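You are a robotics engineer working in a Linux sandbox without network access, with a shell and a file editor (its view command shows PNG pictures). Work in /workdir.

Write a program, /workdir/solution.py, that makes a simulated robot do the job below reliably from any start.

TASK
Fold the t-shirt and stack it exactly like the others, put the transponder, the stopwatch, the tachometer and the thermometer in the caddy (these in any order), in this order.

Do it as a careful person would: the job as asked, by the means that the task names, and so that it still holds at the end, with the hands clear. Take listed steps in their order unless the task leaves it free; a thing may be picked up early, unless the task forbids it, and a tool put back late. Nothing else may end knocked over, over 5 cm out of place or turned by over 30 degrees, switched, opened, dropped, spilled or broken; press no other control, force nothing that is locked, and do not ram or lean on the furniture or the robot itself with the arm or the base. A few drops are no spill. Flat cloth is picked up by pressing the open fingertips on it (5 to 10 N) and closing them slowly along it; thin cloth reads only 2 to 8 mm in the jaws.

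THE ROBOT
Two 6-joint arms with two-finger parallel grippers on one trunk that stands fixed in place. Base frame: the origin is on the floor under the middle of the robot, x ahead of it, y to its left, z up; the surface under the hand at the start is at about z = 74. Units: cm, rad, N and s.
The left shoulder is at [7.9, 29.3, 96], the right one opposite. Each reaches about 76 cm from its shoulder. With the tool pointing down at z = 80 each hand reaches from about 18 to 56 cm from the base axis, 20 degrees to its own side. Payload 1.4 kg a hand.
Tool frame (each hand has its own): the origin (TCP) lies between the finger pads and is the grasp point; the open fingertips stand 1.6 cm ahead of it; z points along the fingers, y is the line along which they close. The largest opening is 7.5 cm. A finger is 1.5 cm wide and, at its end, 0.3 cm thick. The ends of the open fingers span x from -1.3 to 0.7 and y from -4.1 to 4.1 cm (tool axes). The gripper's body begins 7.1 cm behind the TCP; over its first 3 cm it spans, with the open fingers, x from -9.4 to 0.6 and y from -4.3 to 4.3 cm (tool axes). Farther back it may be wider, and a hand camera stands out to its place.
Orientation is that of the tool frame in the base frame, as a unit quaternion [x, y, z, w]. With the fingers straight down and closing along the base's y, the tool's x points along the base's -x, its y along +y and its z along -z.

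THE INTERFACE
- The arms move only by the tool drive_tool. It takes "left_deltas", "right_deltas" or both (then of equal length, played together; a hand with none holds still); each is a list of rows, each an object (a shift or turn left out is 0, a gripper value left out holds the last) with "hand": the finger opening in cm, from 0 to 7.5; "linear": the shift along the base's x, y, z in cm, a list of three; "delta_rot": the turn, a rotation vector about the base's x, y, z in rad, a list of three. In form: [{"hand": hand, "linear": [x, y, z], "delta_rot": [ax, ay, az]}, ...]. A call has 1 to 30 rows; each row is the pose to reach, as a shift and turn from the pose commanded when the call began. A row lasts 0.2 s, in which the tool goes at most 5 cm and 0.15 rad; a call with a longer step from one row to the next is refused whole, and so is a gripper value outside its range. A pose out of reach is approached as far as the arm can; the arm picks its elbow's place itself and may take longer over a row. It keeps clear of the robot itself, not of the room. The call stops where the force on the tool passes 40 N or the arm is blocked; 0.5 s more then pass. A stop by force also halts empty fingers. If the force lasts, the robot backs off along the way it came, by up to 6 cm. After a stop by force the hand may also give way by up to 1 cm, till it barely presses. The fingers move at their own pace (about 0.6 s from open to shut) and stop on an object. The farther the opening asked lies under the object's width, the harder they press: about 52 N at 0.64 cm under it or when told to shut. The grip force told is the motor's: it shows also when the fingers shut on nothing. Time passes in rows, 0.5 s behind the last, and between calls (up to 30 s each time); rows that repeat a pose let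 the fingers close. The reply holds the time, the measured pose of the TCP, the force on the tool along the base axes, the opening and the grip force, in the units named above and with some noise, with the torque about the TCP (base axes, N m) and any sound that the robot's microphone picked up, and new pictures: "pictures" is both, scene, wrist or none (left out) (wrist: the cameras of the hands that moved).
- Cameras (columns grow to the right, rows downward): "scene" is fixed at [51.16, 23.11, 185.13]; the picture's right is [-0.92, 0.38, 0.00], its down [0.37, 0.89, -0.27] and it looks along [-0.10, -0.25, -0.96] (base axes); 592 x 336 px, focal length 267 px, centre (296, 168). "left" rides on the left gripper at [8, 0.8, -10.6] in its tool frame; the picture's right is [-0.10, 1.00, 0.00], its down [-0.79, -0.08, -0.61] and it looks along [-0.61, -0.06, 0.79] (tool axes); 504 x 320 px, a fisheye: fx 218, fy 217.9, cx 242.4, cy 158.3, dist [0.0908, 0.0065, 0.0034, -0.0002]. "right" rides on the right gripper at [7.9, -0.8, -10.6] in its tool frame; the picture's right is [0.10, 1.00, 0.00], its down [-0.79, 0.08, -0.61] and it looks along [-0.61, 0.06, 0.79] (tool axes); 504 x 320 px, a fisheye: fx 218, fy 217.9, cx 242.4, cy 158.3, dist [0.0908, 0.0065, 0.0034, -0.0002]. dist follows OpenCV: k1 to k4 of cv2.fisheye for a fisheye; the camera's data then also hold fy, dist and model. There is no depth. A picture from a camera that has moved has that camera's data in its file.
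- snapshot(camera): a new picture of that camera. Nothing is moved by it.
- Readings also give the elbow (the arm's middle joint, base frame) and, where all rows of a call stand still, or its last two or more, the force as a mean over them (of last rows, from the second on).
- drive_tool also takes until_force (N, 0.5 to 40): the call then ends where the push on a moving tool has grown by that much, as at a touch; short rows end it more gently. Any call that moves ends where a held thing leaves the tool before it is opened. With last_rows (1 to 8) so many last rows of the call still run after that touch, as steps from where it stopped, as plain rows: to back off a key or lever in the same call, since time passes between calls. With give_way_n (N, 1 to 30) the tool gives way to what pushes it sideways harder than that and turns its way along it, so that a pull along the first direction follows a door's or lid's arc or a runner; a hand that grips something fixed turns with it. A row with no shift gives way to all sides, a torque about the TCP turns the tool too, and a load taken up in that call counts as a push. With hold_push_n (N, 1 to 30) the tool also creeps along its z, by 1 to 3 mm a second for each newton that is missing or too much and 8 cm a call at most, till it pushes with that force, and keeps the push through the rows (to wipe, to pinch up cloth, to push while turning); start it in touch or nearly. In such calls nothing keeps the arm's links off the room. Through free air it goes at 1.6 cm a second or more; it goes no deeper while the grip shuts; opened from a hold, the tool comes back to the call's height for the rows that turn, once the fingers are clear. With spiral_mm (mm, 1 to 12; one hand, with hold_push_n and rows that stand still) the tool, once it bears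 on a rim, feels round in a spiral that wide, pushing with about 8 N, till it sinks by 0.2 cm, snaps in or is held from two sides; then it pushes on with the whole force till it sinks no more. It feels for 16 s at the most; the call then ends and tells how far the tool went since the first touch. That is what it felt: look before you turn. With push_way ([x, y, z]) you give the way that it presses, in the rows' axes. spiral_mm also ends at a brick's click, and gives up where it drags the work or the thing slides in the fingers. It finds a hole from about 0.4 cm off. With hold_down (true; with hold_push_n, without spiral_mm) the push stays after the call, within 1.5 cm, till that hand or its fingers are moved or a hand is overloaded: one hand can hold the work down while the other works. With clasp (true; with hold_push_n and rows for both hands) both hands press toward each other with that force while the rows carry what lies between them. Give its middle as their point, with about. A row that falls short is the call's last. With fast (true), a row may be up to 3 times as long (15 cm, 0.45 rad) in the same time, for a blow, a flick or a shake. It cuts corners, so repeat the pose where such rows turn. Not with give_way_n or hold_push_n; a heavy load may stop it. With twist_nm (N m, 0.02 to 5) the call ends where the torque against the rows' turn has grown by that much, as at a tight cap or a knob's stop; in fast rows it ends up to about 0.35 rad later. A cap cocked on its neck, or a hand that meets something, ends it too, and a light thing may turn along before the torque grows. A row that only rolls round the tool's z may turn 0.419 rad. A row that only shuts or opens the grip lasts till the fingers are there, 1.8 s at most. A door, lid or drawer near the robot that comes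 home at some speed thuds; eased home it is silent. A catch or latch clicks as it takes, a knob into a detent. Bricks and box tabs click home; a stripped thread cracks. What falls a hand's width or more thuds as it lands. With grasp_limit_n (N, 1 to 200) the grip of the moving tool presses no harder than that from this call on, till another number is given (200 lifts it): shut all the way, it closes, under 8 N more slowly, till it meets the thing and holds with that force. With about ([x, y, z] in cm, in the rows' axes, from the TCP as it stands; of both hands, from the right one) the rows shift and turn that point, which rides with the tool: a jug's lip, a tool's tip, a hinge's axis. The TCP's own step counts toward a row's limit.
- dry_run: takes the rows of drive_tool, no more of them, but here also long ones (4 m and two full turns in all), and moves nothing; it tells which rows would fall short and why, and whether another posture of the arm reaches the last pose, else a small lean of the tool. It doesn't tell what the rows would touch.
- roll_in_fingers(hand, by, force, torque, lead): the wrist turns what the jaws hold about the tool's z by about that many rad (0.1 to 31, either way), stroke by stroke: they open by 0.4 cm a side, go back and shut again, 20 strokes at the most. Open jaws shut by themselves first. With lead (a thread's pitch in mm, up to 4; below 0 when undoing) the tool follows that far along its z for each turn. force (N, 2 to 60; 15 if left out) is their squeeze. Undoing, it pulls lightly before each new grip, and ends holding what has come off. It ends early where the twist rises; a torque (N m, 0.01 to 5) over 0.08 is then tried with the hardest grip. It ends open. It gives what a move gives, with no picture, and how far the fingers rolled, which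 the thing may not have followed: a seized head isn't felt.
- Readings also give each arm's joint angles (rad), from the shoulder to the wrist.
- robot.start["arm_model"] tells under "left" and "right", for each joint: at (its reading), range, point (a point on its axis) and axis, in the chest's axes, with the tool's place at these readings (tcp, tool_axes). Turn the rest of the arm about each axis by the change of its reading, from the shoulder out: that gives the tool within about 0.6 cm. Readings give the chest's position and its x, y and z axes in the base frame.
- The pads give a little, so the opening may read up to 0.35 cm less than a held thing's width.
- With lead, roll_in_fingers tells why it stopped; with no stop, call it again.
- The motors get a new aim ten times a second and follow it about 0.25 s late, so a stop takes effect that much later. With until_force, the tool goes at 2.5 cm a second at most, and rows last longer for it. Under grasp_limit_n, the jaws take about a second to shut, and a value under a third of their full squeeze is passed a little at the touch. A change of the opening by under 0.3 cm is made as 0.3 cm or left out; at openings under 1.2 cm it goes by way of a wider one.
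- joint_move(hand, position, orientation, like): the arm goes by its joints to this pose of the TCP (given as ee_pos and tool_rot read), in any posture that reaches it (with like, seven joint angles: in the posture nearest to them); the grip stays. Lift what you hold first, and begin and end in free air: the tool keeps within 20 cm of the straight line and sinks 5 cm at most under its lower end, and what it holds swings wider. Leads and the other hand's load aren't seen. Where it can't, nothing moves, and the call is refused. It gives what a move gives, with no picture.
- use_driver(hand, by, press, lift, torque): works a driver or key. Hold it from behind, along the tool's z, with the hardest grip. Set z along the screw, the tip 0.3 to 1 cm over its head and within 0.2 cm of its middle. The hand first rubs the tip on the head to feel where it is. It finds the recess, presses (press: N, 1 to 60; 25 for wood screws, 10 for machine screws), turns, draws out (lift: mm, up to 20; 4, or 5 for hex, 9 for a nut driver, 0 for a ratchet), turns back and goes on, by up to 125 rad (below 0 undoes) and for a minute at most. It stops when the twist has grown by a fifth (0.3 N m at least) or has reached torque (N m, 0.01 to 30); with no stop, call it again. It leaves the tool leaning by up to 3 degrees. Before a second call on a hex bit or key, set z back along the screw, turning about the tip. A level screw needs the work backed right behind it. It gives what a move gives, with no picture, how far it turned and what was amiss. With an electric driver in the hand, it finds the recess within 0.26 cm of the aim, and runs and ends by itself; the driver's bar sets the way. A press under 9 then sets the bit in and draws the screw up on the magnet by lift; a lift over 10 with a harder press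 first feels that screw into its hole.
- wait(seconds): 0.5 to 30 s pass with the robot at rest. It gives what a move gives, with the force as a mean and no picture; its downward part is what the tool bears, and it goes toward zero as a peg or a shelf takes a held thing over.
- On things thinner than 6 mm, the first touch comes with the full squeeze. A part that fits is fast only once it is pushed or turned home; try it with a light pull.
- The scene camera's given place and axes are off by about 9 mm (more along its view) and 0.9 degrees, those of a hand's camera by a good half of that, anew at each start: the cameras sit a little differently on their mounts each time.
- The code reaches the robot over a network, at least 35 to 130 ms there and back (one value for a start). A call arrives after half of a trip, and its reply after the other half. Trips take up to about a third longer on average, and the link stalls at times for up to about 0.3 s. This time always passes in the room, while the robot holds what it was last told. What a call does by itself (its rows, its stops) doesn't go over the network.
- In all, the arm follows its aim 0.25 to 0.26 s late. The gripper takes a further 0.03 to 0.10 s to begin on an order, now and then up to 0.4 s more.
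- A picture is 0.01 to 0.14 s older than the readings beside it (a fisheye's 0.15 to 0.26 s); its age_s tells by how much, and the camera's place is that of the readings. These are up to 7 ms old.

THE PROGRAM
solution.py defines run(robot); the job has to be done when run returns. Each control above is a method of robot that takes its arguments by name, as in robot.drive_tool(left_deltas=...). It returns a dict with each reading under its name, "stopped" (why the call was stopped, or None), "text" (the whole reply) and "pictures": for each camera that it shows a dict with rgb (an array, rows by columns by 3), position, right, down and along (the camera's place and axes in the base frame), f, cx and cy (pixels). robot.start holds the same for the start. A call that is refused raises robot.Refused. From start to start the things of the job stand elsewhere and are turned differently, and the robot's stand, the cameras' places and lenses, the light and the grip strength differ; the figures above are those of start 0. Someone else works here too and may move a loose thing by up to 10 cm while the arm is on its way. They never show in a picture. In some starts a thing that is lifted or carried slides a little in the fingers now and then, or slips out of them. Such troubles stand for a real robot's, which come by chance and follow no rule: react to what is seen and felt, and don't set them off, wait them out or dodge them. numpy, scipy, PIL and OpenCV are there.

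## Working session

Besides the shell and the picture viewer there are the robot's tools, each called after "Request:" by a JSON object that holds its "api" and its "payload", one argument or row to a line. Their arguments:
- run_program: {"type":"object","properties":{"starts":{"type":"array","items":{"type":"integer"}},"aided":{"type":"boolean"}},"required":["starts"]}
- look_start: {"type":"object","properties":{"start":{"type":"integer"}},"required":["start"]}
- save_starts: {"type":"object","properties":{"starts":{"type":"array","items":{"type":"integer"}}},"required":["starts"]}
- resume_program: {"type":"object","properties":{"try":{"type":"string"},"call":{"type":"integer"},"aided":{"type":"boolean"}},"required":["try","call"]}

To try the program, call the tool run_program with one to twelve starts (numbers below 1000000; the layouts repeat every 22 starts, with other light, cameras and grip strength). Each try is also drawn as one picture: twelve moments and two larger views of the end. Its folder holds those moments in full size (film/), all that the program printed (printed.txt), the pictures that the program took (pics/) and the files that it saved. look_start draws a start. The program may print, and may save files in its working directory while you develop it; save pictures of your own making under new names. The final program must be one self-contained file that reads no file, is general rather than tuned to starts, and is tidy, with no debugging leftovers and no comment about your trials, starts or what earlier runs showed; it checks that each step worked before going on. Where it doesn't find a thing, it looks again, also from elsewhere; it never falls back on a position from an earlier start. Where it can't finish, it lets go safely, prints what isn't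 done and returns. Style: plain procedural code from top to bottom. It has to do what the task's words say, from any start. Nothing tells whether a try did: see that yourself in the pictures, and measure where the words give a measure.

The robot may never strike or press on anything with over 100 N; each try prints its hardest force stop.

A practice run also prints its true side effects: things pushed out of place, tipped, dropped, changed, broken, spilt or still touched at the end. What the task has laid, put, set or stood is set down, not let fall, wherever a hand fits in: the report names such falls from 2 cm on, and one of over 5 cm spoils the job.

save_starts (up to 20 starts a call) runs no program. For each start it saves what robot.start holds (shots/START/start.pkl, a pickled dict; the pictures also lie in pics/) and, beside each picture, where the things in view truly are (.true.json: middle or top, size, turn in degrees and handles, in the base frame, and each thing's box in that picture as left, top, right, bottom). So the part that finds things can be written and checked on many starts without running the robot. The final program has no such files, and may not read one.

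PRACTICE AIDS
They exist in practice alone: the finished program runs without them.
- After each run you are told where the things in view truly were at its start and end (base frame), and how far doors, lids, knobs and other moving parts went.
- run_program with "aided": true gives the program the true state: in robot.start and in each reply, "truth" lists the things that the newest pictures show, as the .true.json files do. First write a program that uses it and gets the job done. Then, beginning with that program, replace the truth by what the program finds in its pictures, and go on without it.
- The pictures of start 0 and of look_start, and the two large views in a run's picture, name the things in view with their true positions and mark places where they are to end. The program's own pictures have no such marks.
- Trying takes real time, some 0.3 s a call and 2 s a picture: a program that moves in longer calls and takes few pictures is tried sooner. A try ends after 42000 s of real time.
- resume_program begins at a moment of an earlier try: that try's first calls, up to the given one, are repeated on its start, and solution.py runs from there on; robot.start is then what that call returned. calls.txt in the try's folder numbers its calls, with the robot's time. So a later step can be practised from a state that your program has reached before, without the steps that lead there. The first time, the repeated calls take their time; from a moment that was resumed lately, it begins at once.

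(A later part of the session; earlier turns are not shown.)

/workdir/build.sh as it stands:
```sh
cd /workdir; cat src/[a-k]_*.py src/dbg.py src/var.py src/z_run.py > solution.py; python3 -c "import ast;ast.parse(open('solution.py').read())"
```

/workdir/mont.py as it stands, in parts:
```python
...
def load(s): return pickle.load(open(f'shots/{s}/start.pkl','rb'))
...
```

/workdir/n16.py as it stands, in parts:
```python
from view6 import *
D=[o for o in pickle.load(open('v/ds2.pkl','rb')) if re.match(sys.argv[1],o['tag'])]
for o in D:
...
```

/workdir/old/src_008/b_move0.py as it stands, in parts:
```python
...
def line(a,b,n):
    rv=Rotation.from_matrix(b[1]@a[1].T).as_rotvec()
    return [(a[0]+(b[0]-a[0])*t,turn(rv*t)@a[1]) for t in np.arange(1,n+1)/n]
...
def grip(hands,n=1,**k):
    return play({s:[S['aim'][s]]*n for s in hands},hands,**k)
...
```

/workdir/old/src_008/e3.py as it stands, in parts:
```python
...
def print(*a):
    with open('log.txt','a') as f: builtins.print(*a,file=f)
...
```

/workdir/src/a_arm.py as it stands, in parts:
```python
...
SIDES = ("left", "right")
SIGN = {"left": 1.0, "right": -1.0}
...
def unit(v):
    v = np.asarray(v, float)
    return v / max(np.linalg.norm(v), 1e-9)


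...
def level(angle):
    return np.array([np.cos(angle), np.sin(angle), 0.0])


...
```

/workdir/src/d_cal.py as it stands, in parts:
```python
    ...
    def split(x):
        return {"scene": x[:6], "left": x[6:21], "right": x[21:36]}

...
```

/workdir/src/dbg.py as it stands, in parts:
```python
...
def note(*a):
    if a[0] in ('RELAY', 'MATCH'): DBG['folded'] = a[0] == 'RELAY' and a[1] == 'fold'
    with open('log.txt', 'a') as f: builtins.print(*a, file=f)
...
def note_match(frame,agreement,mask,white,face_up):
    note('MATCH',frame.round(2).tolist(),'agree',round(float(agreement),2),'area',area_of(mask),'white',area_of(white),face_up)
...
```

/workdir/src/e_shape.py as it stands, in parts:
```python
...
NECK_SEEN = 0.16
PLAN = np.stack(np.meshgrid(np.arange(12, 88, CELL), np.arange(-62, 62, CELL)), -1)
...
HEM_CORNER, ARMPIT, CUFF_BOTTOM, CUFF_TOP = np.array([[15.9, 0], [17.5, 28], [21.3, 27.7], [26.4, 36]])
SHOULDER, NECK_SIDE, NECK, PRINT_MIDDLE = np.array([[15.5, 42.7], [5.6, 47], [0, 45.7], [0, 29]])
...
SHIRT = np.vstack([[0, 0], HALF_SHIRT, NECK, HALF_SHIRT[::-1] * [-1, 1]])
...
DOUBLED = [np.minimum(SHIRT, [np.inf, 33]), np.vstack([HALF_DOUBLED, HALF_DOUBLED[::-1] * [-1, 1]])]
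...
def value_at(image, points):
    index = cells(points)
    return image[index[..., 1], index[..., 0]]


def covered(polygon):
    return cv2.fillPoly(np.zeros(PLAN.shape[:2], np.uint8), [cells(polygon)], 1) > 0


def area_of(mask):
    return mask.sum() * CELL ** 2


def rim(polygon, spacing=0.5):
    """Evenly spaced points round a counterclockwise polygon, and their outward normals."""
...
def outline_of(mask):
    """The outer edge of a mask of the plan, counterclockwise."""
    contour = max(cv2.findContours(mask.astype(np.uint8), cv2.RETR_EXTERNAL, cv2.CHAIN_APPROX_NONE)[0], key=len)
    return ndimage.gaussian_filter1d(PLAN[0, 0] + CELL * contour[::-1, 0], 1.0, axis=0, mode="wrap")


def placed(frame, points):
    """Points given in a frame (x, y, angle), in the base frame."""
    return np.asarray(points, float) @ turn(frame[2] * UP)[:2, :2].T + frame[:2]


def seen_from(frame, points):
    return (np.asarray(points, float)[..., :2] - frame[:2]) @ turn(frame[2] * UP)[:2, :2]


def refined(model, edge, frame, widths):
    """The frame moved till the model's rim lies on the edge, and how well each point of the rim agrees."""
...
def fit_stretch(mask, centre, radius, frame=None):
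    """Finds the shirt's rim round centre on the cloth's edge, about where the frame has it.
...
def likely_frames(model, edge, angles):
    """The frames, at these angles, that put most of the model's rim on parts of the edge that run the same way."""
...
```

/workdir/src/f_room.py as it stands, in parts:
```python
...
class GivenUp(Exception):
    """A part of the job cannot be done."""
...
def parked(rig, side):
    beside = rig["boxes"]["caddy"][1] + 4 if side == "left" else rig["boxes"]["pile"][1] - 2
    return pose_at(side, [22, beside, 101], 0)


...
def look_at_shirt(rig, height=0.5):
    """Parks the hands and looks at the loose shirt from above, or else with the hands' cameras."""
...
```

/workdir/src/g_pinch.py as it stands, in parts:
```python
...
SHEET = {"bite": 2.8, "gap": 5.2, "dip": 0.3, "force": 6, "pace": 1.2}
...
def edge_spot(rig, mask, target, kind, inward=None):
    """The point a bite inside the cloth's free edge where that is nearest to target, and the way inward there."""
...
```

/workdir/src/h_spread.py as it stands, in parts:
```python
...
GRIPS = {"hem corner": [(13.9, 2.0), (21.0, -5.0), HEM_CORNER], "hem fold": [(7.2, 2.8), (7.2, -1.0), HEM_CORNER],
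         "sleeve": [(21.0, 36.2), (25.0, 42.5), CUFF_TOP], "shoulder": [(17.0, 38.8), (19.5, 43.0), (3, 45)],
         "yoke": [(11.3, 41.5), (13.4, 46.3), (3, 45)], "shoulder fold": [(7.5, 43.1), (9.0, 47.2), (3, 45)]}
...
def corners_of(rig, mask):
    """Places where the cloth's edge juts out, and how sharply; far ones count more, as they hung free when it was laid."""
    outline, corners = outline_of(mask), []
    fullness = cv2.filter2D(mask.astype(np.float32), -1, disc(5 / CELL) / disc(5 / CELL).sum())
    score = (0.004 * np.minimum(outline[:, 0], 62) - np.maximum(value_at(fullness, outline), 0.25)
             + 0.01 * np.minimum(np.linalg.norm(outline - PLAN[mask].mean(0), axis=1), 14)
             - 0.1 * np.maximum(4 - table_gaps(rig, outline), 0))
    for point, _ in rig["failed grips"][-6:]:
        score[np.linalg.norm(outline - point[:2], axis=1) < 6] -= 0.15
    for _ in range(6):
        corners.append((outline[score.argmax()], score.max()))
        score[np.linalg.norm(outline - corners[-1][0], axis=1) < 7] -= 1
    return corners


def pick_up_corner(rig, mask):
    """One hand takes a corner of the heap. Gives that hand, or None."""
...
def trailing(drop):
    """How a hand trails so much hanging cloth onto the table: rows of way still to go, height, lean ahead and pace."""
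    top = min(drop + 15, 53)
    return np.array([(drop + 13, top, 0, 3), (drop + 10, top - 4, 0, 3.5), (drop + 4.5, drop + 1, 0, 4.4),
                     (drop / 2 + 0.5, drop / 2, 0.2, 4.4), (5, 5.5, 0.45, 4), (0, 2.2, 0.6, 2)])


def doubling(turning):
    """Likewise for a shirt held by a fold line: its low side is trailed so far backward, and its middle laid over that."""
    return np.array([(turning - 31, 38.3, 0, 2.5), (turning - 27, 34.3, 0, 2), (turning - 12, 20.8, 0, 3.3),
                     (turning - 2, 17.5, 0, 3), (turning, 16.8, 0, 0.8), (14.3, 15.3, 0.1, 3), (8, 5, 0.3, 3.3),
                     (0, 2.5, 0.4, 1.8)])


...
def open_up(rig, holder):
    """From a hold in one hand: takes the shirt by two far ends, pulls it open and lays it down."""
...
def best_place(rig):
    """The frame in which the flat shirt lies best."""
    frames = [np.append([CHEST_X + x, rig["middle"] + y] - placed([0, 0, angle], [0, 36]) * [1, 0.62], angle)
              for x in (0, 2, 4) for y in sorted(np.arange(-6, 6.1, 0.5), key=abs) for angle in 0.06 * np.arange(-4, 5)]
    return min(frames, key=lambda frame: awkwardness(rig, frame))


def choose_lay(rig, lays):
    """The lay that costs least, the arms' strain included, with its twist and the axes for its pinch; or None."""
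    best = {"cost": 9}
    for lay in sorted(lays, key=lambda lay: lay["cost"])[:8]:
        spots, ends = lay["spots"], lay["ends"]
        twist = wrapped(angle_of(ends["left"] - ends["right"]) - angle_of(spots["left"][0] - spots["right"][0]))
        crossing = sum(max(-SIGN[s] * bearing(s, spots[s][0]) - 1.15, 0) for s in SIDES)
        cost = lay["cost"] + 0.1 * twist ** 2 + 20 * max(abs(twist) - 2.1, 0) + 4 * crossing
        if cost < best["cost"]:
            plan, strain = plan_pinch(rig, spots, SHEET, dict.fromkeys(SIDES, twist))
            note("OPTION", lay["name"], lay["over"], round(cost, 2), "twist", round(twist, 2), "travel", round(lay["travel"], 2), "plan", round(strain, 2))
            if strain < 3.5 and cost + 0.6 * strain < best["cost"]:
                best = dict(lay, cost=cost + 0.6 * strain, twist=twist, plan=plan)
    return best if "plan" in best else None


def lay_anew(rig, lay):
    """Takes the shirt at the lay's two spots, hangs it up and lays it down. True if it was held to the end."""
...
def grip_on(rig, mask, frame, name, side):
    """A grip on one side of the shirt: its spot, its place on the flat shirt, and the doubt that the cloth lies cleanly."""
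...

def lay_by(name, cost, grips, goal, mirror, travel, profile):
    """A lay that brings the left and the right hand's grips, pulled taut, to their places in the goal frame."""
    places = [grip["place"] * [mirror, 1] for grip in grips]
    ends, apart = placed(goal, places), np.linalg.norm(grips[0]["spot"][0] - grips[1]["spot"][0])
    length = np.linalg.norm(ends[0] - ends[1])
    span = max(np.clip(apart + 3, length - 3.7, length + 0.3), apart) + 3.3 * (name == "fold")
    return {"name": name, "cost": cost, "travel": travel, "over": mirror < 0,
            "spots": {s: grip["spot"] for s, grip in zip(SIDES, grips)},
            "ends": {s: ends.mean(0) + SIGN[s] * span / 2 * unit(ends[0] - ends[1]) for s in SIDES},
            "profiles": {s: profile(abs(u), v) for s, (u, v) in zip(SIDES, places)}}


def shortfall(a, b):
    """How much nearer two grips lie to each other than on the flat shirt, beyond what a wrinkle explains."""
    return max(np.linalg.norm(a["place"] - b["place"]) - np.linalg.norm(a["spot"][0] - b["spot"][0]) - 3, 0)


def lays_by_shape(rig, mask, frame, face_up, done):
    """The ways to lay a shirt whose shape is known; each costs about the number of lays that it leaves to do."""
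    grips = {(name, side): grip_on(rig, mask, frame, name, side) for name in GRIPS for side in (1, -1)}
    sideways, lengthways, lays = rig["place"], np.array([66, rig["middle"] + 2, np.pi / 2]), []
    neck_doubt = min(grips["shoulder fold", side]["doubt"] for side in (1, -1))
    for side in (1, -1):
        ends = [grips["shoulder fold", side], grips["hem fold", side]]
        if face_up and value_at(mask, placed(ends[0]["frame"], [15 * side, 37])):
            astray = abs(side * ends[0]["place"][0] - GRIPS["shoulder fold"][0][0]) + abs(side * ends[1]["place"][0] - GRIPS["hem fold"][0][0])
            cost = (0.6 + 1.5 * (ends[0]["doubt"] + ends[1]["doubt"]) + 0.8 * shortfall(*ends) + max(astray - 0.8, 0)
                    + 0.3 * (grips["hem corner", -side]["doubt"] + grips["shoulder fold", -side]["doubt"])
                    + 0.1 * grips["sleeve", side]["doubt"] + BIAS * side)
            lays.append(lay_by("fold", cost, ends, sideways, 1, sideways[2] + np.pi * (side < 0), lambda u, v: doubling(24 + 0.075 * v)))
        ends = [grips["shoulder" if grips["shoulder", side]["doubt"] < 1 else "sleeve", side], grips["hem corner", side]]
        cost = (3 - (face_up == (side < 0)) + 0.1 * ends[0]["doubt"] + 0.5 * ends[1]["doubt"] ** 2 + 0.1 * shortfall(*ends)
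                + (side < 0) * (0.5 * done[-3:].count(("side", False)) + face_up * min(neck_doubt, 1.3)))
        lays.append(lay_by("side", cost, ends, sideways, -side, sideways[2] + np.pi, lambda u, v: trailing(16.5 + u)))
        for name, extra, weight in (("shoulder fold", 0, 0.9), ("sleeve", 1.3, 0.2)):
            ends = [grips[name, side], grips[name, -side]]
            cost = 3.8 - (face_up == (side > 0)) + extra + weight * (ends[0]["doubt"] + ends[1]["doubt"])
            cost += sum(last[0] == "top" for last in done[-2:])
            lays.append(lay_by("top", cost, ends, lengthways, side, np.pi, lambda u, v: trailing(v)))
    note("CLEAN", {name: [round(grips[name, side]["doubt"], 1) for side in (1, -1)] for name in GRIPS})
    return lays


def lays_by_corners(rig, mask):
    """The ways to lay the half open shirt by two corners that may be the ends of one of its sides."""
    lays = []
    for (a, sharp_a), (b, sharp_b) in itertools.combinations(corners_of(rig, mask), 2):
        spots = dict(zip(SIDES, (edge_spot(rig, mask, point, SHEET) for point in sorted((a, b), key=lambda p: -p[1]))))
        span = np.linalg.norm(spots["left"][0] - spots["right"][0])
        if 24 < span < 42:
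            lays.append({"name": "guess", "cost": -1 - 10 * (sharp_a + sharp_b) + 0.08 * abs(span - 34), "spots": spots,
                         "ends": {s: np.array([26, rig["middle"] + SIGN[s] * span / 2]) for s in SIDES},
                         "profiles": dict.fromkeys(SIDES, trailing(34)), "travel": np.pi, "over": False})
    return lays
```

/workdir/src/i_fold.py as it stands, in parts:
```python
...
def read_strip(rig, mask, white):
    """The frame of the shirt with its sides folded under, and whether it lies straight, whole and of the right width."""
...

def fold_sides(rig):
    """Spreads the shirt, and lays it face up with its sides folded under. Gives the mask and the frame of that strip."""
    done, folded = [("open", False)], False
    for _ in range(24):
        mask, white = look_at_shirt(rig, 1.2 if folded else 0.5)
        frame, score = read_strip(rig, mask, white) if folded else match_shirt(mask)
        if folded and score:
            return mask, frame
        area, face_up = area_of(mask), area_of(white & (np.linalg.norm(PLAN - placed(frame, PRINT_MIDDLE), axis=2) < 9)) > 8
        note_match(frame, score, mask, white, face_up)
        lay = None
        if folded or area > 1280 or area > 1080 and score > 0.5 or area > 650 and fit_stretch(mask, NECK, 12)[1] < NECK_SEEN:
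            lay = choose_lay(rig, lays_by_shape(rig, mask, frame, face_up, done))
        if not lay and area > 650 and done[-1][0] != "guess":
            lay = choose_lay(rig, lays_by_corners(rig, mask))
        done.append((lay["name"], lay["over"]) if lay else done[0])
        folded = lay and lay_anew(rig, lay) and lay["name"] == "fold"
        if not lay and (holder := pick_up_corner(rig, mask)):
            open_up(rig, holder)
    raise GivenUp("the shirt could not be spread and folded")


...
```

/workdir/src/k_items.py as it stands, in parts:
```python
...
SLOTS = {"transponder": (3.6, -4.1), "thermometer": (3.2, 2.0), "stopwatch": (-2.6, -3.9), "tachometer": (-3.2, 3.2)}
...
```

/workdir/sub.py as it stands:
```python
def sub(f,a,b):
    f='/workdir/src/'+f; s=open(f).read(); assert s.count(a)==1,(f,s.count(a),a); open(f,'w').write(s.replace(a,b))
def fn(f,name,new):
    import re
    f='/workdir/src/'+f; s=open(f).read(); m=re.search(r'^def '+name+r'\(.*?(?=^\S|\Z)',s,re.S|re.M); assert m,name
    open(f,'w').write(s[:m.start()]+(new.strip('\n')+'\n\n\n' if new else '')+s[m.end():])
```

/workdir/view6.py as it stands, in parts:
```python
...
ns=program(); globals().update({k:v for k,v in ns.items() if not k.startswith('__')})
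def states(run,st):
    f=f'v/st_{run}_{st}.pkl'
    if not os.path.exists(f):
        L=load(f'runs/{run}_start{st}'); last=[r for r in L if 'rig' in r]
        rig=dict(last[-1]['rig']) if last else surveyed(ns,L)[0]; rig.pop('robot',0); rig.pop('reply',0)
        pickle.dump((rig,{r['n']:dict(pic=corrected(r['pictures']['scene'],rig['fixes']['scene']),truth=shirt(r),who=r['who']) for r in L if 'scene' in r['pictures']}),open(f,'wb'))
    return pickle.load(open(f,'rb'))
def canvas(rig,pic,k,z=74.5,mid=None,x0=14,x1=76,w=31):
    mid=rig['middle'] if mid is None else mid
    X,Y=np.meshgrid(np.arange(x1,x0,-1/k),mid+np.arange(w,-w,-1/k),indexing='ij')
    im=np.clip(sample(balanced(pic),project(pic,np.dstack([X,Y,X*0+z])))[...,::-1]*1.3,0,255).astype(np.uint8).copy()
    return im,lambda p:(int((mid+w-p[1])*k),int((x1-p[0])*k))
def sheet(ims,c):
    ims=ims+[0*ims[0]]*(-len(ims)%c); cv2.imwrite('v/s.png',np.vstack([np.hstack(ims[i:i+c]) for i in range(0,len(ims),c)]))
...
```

```bash
cd /workdir && export OMP_NUM_THREADS=1; cat > q15.py <<'E'
# where the shirt lies after side lays, in the goal frame
from view6 import *
import glob
R={}
for run in sys.argv[1:]:
  for d in sorted(glob.glob(f'runs/{run}_start*'),key=lambda d:int(d.split('start')[1])):
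    st=int(d.split('start')[1]); txt=open(d+'/log.txt').read(); pl=np.array(eval(re.search(r'PLACE (\[.*\])',txt).group(1)))
    parts=re.split(r'(?=^#\d+ t=None real=\d+ \S*look_at_shirt)',txt,flags=re.M)[1:]
    for a,b in zip(parts,parts[1:]):
        m=re.search(r'^RELAY (\w+) .* (\w+)$',a,re.M)
        if not m or m.group(1)!='side' or 'LANDED' not in a: continue
        rig,S=states(run,st); t=S[int(b.split()[0][1:])]['truth']; P=seen_from(pl,t['own_corners']+[t['neck']])
        hem=P[:2][np.argsort(P[:2,0])]; sl=P[2:4][np.argsort(P[2:4,0])]
        print(st,b.split()[0],m.group(2),'near hem',hem[0],'far hem',hem[1],'neck',P[4],'sleeves',sl[0],sl[1]); R.setdefault(m.group(2),[]).append(np.vstack([hem,P[4],sl]))
for k,v in R.items(): print(k,len(v),np.median(v,0).tolist())
E
python q15.py 023 | sed 's/  */ /g; s/\[ /[/g'
```

```text
33 #82 False near hem [-16.5 6.5] far hem [15.2 -0.7] neck [1.1 31.3] sleeves [-23.4 31.8] [25.4 35.7]
33 #89 True near hem [-13.8 1.7] far hem [15.3 -3.2] neck [2. 43.7] sleeves [-23.7 35.5] [25.2 31.9]
33 #96 True near hem [-13. 2.2] far hem [13.2 0.2] neck [0.2 44. ] sleeves [-18.1 33.1] [22.1 32.2]
33 #113 True near hem [-14.3 -0.5] far hem [7.5 -0.3] neck [-5.9 45.3] sleeves [-0.6 37.3] [16.7 34.7]
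33 #120 True near hem [-10.7 0.1] far hem [13.6 0.7] neck [1. 45.] sleeves [-17.8 32.9] [22.5 30.6]
33 #205 False near hem [-15.3 0.7] far hem [14.5 1.7] neck [-0.3 46.8] sleeves [-25.2 34.9] [26.4 36.7]
34 #182 False near hem [-13.6 -1. ] far hem [17.8 4.1] neck [1.1 32.3] sleeves [-23.7 26. ] [18.2 30. ]
34 #189 True near hem [-13.1 2.6] far hem [17.7 -3.7] neck [-3.9 39.7] sleeves [-8.2 33.5] [23.6 35.4]
34 #196 True near hem [-14.9 -0.8] far hem [14.9 1.6] neck [-5.3 42.3] sleeves [-10.3 36.4] [21.3 35.4]
35 #116 True near hem [-12.1 1.6] far hem [16.1 2.4] neck [-3. 19.7] sleeves [-22.7 34.2] [22.6 25.6]
35 #161 True near hem [-12.9 -1.4] far hem [15.4 -1.4] neck [1.4 27.2] sleeves [-23.4 31.9] [23.7 31.1]
35 #169 False near hem [-15.1 0.2] far hem [16.2 -1.1] neck [3.3 33.1] sleeves [-22.1 32.8] [28.4 36.5]
35 #190 False near hem [-14.7 0.6] far hem [13.4 1.7] neck [1.5 38.4] sleeves [-23.2 32.9] [26.9 37.7]
35 #273 False near hem [-14.3 0.2] far hem [17.6 0.3] neck [0.8 45.5] sleeves [-10.8 33.3] [24.4 36.2]
36 #139 False near hem [-13.6 1.4] far hem [14.5 -0.9] neck [0.6 44.2] sleeves [-9.4 32.2] [25.5 35.2]
36 #146 True near hem [-13. 1.9] far hem [16.1 2.4] neck [-4.7 45.4] sleeves [-12.1 39.7] [19.5 34.9]
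37 #78 False near hem [-7.4 1.4] far hem [9.1 5.1] neck [-4.9 44.3] sleeves [-8.5 39. ] [19.4 36. ]
37 #141 False near hem [-6.4 3.8] far hem [10. 2.6] neck [5.1 42.1] sleeves [-20.6 37.5] [24.6 25.3]
37 #148 False near hem [-8. 1.7] far hem [10.9 2.9] neck [-1.9 44. ] sleeves [-17.9 36.4] [22.9 33.3]
37 #155 True near hem [-13.4 3.5] far hem [14.5 0.9] neck [0.3 46.4] sleeves [-12.7 36.7] [23.9 34.5]
37 #162 True near hem [-13.7 1.9] far hem [12.2 0.7] neck [-3.2 45.4] sleeves [-11.1 34. ] [21.2 33.5]
37 #235 False near hem [-12.6 11. ] far hem [14.4 -3.8] neck [1. 39.4] sleeves [-24.7 30.1] [26.8 28.8]
37 #302 False near hem [-18.8 1.3] far hem [15.8 6.3] neck [-1.9 34. ] sleeves [-24.4 28.5] [18.5 35. ]
37 #309 True near hem [-15.8 0.7] far hem [16.5 -4.8] neck [-2.3 39.1] sleeves [-9.9 31.8] [23.5 33. ]
37 #316 True near hem [-14.9 0.4] far hem [12. 1.2] neck [-1.8 45.6] sleeves [-8.9 38. ] [21.6 31.9]
37 #472 False near hem [-15.4 3. ] far hem [17.9 2.8] neck [-3.9 47.5] sleeves [-8.7 41.3] [22.6 39.5]
38 #192 True near hem [-14.3 0.5] far hem [17.7 2.7] neck [-0.3 44. ] sleeves [-15. 34.] [25.5 39.5]
38 #389 False near hem [-14.3 -0.2] far hem [18.7 0.6] neck [4. 30.6] sleeves [-24. 30.] [21.8 38. ]
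38 #400 True near hem [-9.2 1.7] far hem [15. 6.1] neck [-2.8 40.6] sleeves [-19.7 34.4] [20.9 35.7]
38 #417 False near hem [-14.8 3.2] far hem [6.2 5.5] neck [-7.1 46.5] sleeves [-8.7 40.1] [12.2 35.1]
38 #431 True near hem [-6.9 1.7] far hem [11.1 2.5] neck [-1.4 43.2] sleeves [-6.1 35.2] [22.5 30.8]
39 #122 False near hem [-14. 45.1] far hem [7.1 36.8] neck [5.1 5.3] sleeves [-10. 5.8] [25.5 24. ]
40 #125 True near hem [-14.8 -0.7] far hem [17.2 1.9] neck [-1.1 46.9] sleeves [-8.2 39.1] [24.8 36.8]
41 #82 False near hem [-15.3 7.1] far hem [16.1 -1. ] neck [-0.3 35.1] sleeves [-24.4 29.6] [24.1 34.7]
41 #89 True near hem [-12. 2.3] far hem [15.9 0.6] neck [-1.1 43.9] sleeves [-14.6 32.4] [23.5 34.1]
41 #100 True near hem [-16.1 2.2] far hem [8.5 -3. ] neck [-1.2 44.1] sleeves [-10.4 37. ] [22.1 29.7]
41 #117 True near hem [-1.8 5.4] far hem [4.1 1.3] neck [-5.4 45.2] sleeves [-3.6 42.1] [16.2 29.5]
41 #168 False near hem [-12.4 2. ] far hem [15.5 -3.8] neck [0.8 42.7] sleeves [-22.3 35.3] [25.5 30.8]
41 #175 True near hem [-9.6 0.6] far hem [10. -2.8] neck [-4. 44.3] sleeves [-21.3 31.3] [21.2 32.7]
41 #192 True near hem [-11.2 2.8] far hem [13.5 2.4] neck [-4. 46.] sleeves [-6.7 36.6] [16.9 35.5]
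41 #199 False near hem [-10.3 3.1] far hem [12.1 1.4] neck [-3.3 45.8] sleeves [-5.5 39.1] [21.9 34.5]
41 #206 False near hem [-8.9 2.6] far hem [12.2 1.2] neck [-2.4 45.6] sleeves [-5.1 40.2] [22.8 33.8]
42 #151 True near hem [-15.2 -2.4] far hem [16.7 -3.4] neck [1.4 28.8] sleeves [-24.6 31.5] [23.7 32.2]
42 #158 True near hem [-15.9 1.3] far hem [8.9 1.7] neck [2.5 40.4] sleeves [-21.5 31.3] [18.8 29.2]
42 #213 False near hem [-11.3 -0.5] far hem [12.3 0.4] neck [-0.3 45.2] sleeves [-14. 34.3] [25.5 32.7]
42 #230 True near hem [-14. 1.3] far hem [4.7 0.3] neck [-8. 46.5] sleeves [-2.7 38.1] [12.6 30.6]
43 #112 True near hem [-13. -0.6] far hem [-8.7 5.2] neck [0.2 44.1] sleeves [-8.5 38. ] [18.7 23.1]
43 #119 True near hem [-7.8 0.4] far hem [11. 4.6] neck [-0.5 43.8] sleeves [-11.2 37. ] [22.7 30.6]
43 #126 False near hem [-9. -0.1] far hem [10.2 4.5] neck [0.3 44.7] sleeves [-12. 37.5] [22.6 30.4]
43 #212 False near hem [-16.1 2.3] far hem [15.7 1.5] neck [4.4 25.1] sleeves [-21.1 29.1] [24.7 35.2]
43 #220 True near hem [-20.6 1.7] far hem [12. -3.7] neck [-2.2 43.6] sleeves [-21.6 33.5] [23. 32.5]
43 #272 True near hem [-12.3 0.9] far hem [16.7 5. ] neck [-6. 23.] sleeves [-21.3 34.1] [14.6 32.3]
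43 #279 True near hem [-14.3 3.8] far hem [11.4 -3.9] neck [8.3 30.8] sleeves [-14.8 30.8] [25. 29.5]
43 #288 True near hem [-13.3 2.5] far hem [10.8 -2.7] neck [-2.6 42.3] sleeves [-15.9 34.8] [23.1 31.8]
43 #295 True near hem [-15.1 3.8] far hem [8.3 -2.9] neck [-1.3 43.6] sleeves [-13. 37.5] [21.2 31.2]
43 #369 False near hem [-15.3 1.4] far hem [16.8 -0.4] neck [1.2 27.3] sleeves [-22.3 36.8] [22.3 37.3]
43 #376 True near hem [-13.9 3.6] far hem [12.9 -5.5] neck [1.4 42.9] sleeves [-20.5 35.2] [26.2 30.2]
43 #383 True near hem [-13.3 -1.3] far hem [18. 0.4] neck [-1.4 46.3] sleeves [-12.3 38. ] [24.6 35.8]
44 #103 True near hem [-10.8 0.3] far hem [10.6 3.1] neck [-1.7 44.7] sleeves [-10.2 34.4] [19.2 32.4]
False 24 [[-14.16055229578221, 1.5518940515143282], [14.486221881380315, 1.42405020827315], [0.693007612080927, 42.40494209352889], [-20.884292225791885, 33.774234463401655], [24.28960895557892, 35.07804238072199]]
True 35 [[-13.255404625477974, 1.5599269936876978], [13.199091529576286, 0.6852486924412297], [-1.4459653434656428, 43.937108782833995], [-12.660869278930791, 34.84623392796073], [22.49664771314837, 32.228344388682515]]
```

```bash
cd /workdir && export OMP_NUM_THREADS=1; python - <<'E'
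from sub import *
fn('h_spread.py','lay_by','''
def lay_by(name, cost, grips, goal, mirror, travel, profile):
    """A lay that brings the left and the right hand's grips, pulled taut, to their places in the goal frame."""
    places = [grip["place"] * [mirror, 1] for grip in grips]
    ends, apart = placed(goal, places), np.linalg.norm(grips[0]["spot"][0] - grips[1]["spot"][0])
    length = np.linalg.norm(ends[0] - ends[1])
    span = max(np.clip(apart + 3, length - 3.7, length + 0.3), apart) + 3.3 * (name == "fold")
    return {"name": name, "cost": cost, "travel": travel, "over": mirror < 0, "angle": goal[2],
            "spots": {s: grip["spot"] for s, grip in zip(SIDES, grips)},
            "ends": {s: ends.mean(0) + SIGN[s] * span / 2 * unit(ends[0] - ends[1]) for s in SIDES},
            "profiles": {s: profile(abs(u), v) for s, (u, v) in zip(SIDES, places)}}
''')
fn('h_spread.py','lays_by_shape','''
def fold_lay(rig, grips, side):
    """The lay that takes the flat shirt by the fold line on this side, and tucks both sides under."""
    ends, goal = [grips["shoulder fold", side], grips["hem fold", side]], rig["place"]
    astray = sum(abs(side * grips[name, side]["place"][0] - GRIPS[name][0][0]) for name in ("shoulder fold", "hem fold"))
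    cost = (0.85 - 0.35 * side + 1.8 * (ends[0]["doubt"] + ends[1]["doubt"]) + 0.8 * shortfall(*ends) + max(astray - 0.8, 0)
            + 0.3 * (grips["hem corner", -side]["doubt"] + grips["shoulder fold", -side]["doubt"])
            + 0.1 * grips["sleeve", side]["doubt"])
    return lay_by("fold", cost, ends, goal, 1, goal[2] + np.pi * (side < 0), lambda u, v: doubling(24 + 0.075 * v))


def side_lay(rig, cost, ends, side):
    """The lay that takes the shirt by both ends of this side, and trails it toward the robot with its collar to the left."""
    return lay_by("side", cost, ends, rig["place"], -side, rig["place"][2] + np.pi, lambda u, v: trailing(16.5 + u))


def lays_by_shape(rig, mask, frame, face_up, done):
    """The ways to lay a shirt whose shape is known; each costs about the number of lays that it leaves to do."""
    grips = {(name, side): grip_on(rig, mask, frame, name, side) for name in GRIPS for side in (1, -1)}
    neck_doubt, lays = min(grips["shoulder fold", side]["doubt"] for side in (1, -1)), []
    collar_near, collar_far = np.array([66, rig["middle"] + 2, np.pi / 2]), np.array([24, rig["middle"] - 2, -np.pi / 2])
    for side in (1, -1):
        if face_up and value_at(mask, placed(grips["shoulder fold", side]["frame"], [15 * side, 37])):
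            lays.append(fold_lay(rig, grips, side))
        ends = [grips["shoulder" if grips["shoulder", side]["doubt"] < 1 else "sleeve", side], grips["hem corner", side]]
        cost = (3 - (face_up == (side < 0)) + 0.1 * ends[0]["doubt"] + min(0.5 * ends[1]["doubt"] ** 2, 2)
                + 0.1 * shortfall(*ends) + 0.35 * neck_doubt
                + (side < 0) * (0.5 * done[-3:].count(("side", False)) + face_up * min(neck_doubt, 1)))
        lays.append(side_lay(rig, cost, ends, side))
        for name, extra, weight in (("yoke", 0, 0.9), ("sleeve", 0.7, 0.3)):
            ends = [grips[name, side], grips[name, -side]]
            cost = 4.2 - (face_up == (side > 0)) + extra + weight * (ends[0]["doubt"] + ends[1]["doubt"])
            lays.append(lay_by("top", cost, ends, collar_near, side, np.pi, lambda u, v: trailing(v)))
        ends = [grips["hem corner", side], grips["hem corner", -side]]
        cost = 3.8 - (face_up == (side < 0)) + 0.4 * (ends[0]["doubt"] + ends[1]["doubt"]) + 0.2 * shortfall(*ends)
        lays.append(lay_by("hem", cost - 0.2 * neck_doubt, ends, collar_far, -side, np.pi, lambda u, v: trailing(45 - v)))
    # Laid by a diagonal, the shirt shows one sleeve far off, and the hem corner below that is its near end.
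    outline, side = outline_of(mask), max((1, -1), key=lambda side: grips["sleeve", side]["spot"][0][0])
    from_neck = np.linalg.norm(outline - placed(frame, NECK), axis=1)
    if np.sin(frame[2]) < -0.5 and grips["hem corner", side]["doubt"] > 3 and neck_doubt < 1 and from_neck.max() > 33:
        tail = {"spot": edge_spot(rig, mask, outline[from_neck.argmax()], SHEET),
                "place": np.array(GRIPS["hem corner"][0]) * [side, 1]}
        lays.append(side_lay(rig, 1.5, [grips["sleeve", side], tail], side))
    for lay in lays:
        names = [name for name, _ in done]
        lay["cost"] += 0.25 * max(names[-7:].count("side") - 2, 0) if lay["name"] == "side" else 0.6 * names[-3:].count(lay["name"])
    note("CLEAN", {name: [round(grips[name, side]["doubt"], 1) for side in (1, -1)] for name in GRIPS})
    return lays
''')
sub('h_spread.py','''"travel": np.pi, "over": False})''','''"travel": np.pi, "over": False, "angle": None})''')
sub('h_spread.py','''key=lambda lay: lay["cost"])[:8]:''','''key=lambda lay: lay["cost"])[:11]:''')
fn('e_shape.py','match_shirt','''
def match_shirt(mask, angle):
    """The frame in which the shirt, flat or with its shoulders doubled over, best explains the cloth's edge; and how well.

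    angle tells how it was laid, or is None."""
    edge, (neck, misfit), fits = rim(outline_of(mask)), fit_stretch(mask, NECK, 12), []
    angle = neck[2] if misfit < NECK_SEEN else angle
    angles = np.arange(0, 2 * np.pi, 0.1) if angle is None else angle + np.arange(-0.4, 0.45, 0.1)
    for shape in [SHIRT] if misfit < NECK_SEEN else [SHIRT] + DOUBLED:
        model = rim(shape)
        for guess in likely_frames(model, edge, angles):
            frame, weight = refined(model, edge, guess, (3, 2, 1.5, 1.2, 1.2))
            inside = covered(placed(frame, shape))
            fits.append((frame, weight @ (1 + 0.6 * (model[0][:, 1] > ARMPIT[1] - 4)) / len(edge[0])
                         - area_of(mask & ~inside) / 600 - area_of(inside & ~mask) / 4000))
    return max(fits, key=lambda fit: fit[1])
''')
fn('i_fold.py','fold_sides','''
def next_lay(rig, mask, white, done, angle, strip=None):
    """The lay that brings the shirt on best, or None if it has to be opened from one corner."""
    frame, score = match_shirt(mask, angle) if strip is None else (strip, 1)
    area, lay = area_of(mask), None
    face_up = area_of(white & (np.linalg.norm(PLAN - placed(frame, PRINT_MIDDLE), axis=2) < 9)) > 8
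    note_match(frame, score, mask, white, face_up)
    if (area > 1280 or area > 950 and (score > 0.58 or angle is not None)
            or area > 650 and (score == 1 or fit_stretch(mask, NECK, 12)[1] < NECK_SEEN)):
        lay = choose_lay(rig, lays_by_shape(rig, mask, frame, face_up, done))
    if not lay and area > 650 and done[-1][0] != "guess":
        lay = choose_lay(rig, lays_by_corners(rig, mask))
    return lay


def fold_sides(rig):
    """Spreads the shirt, and lays it face up with its sides folded under. Gives the mask and the frame of that strip."""
    done, angle, folded = [("open", False)], None, False
    while rig["lays left"]:
        rig["lays left"] -= 1
        mask, white = look_at_shirt(rig, 1.2 if folded else 0.5)
        strip, neat = read_strip(rig, mask, white) if folded else (None, False)
        if neat:
            return mask, strip
        lay = next_lay(rig, mask, white, done, angle, strip)
        done.append((lay["name"], lay["over"]) if lay else done[0])
        if lay and lay_anew(rig, lay):
            angle, folded = lay["angle"], lay["name"] == "fold"
        elif not lay and (holder := pick_up_corner(rig, mask)):
            open_up(rig, holder)
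            angle, folded = None, False
    raise GivenUp("the shirt could not be spread and folded")
''')
E
sh build.sh; cat > n5.py <<'E'
# decisions of the policy on logged looks
from view6 import *
D=[o for o in pickle.load(open('v/ds2.pkl','rb')) if re.match(sys.argv[1],o['tag'])]
ims=[]; places={}; import time; T=[]; ns['note_match']=lambda *a:None
if '-v' in sys.argv: ns['note']=print
for o in D:
    rig=dict(o['rig']); rig['failed grips']=[]; rig['boxes']={k:v for k,v in rig['boxes'].items() if k not in SLOTS}; rig['aim']={s:parked(rig,s) for s in SIDES}
    key,n=o['tag'].split('#'); rig['place']=places[key]=places[key] if key in places else best_place(rig); t0=time.time()
    run,st=key.split('.'); txt=open(f'runs/0{run}_start{st}/log.txt').read(); i=txt.index(f'#{n} '); last=re.findall(r'^(?:RELAY (\w+)|LENGTH)',txt[:i],re.M)[-1:] or ['']
    if 'STRIP' in txt[i:txt.index('\n#',i) if '\n#' in txt[i:] else None] and '-s' not in sys.argv: continue
    angle={'side':rig['place'][2],'fold':rig['place'][2],'top':np.pi/2,'hem':-np.pi/2}.get(last[0])
    if '-v' in sys.argv: print(o['tag'])
    lay=next_lay(rig,o['mask'],o['white'],[(last[0] or 'open',False)],angle)
    im,to=canvas(rig,o['pic'],2.3); T.append(time.time()-t0)
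    for c,p in zip('ABCDN',o['truth']['own_corners']+[o['truth']['neck']]): cv2.putText(im,c,to(p),0,0.3,(255,255,0))
    for s,(p,a) in lay['spots'].items() if lay else []:
        c=(0,255,0) if s=='left' else (255,0,0); cv2.circle(im,to(p),3,c,-1); cv2.line(im,to(p),to(p-4.8*level(a)),c)
    cv2.putText(im,o['tag'],(3,10),0,0.35,(0,0,0)); cv2.putText(im,f"{lay['name']}{'*'*int(lay['over'])} {lay['cost']:.1f}" if lay else 'open',(30,139),0,0.42,(0,0,200)); ims.append(im)
sheet(ims,13); print(np.mean(T),max(T)); os.system(f"cp v/s.png v/{os.environ.get('O','s0')}.png")
E
(O=s1 python n5.py '23\.3[3-8]' &  O=s2 python n5.py '23\.(39|4)'; wait)
```

```text
0.5015091633796692 2.2964911460876465
0.5013755937901939 2.0798118114471436
```

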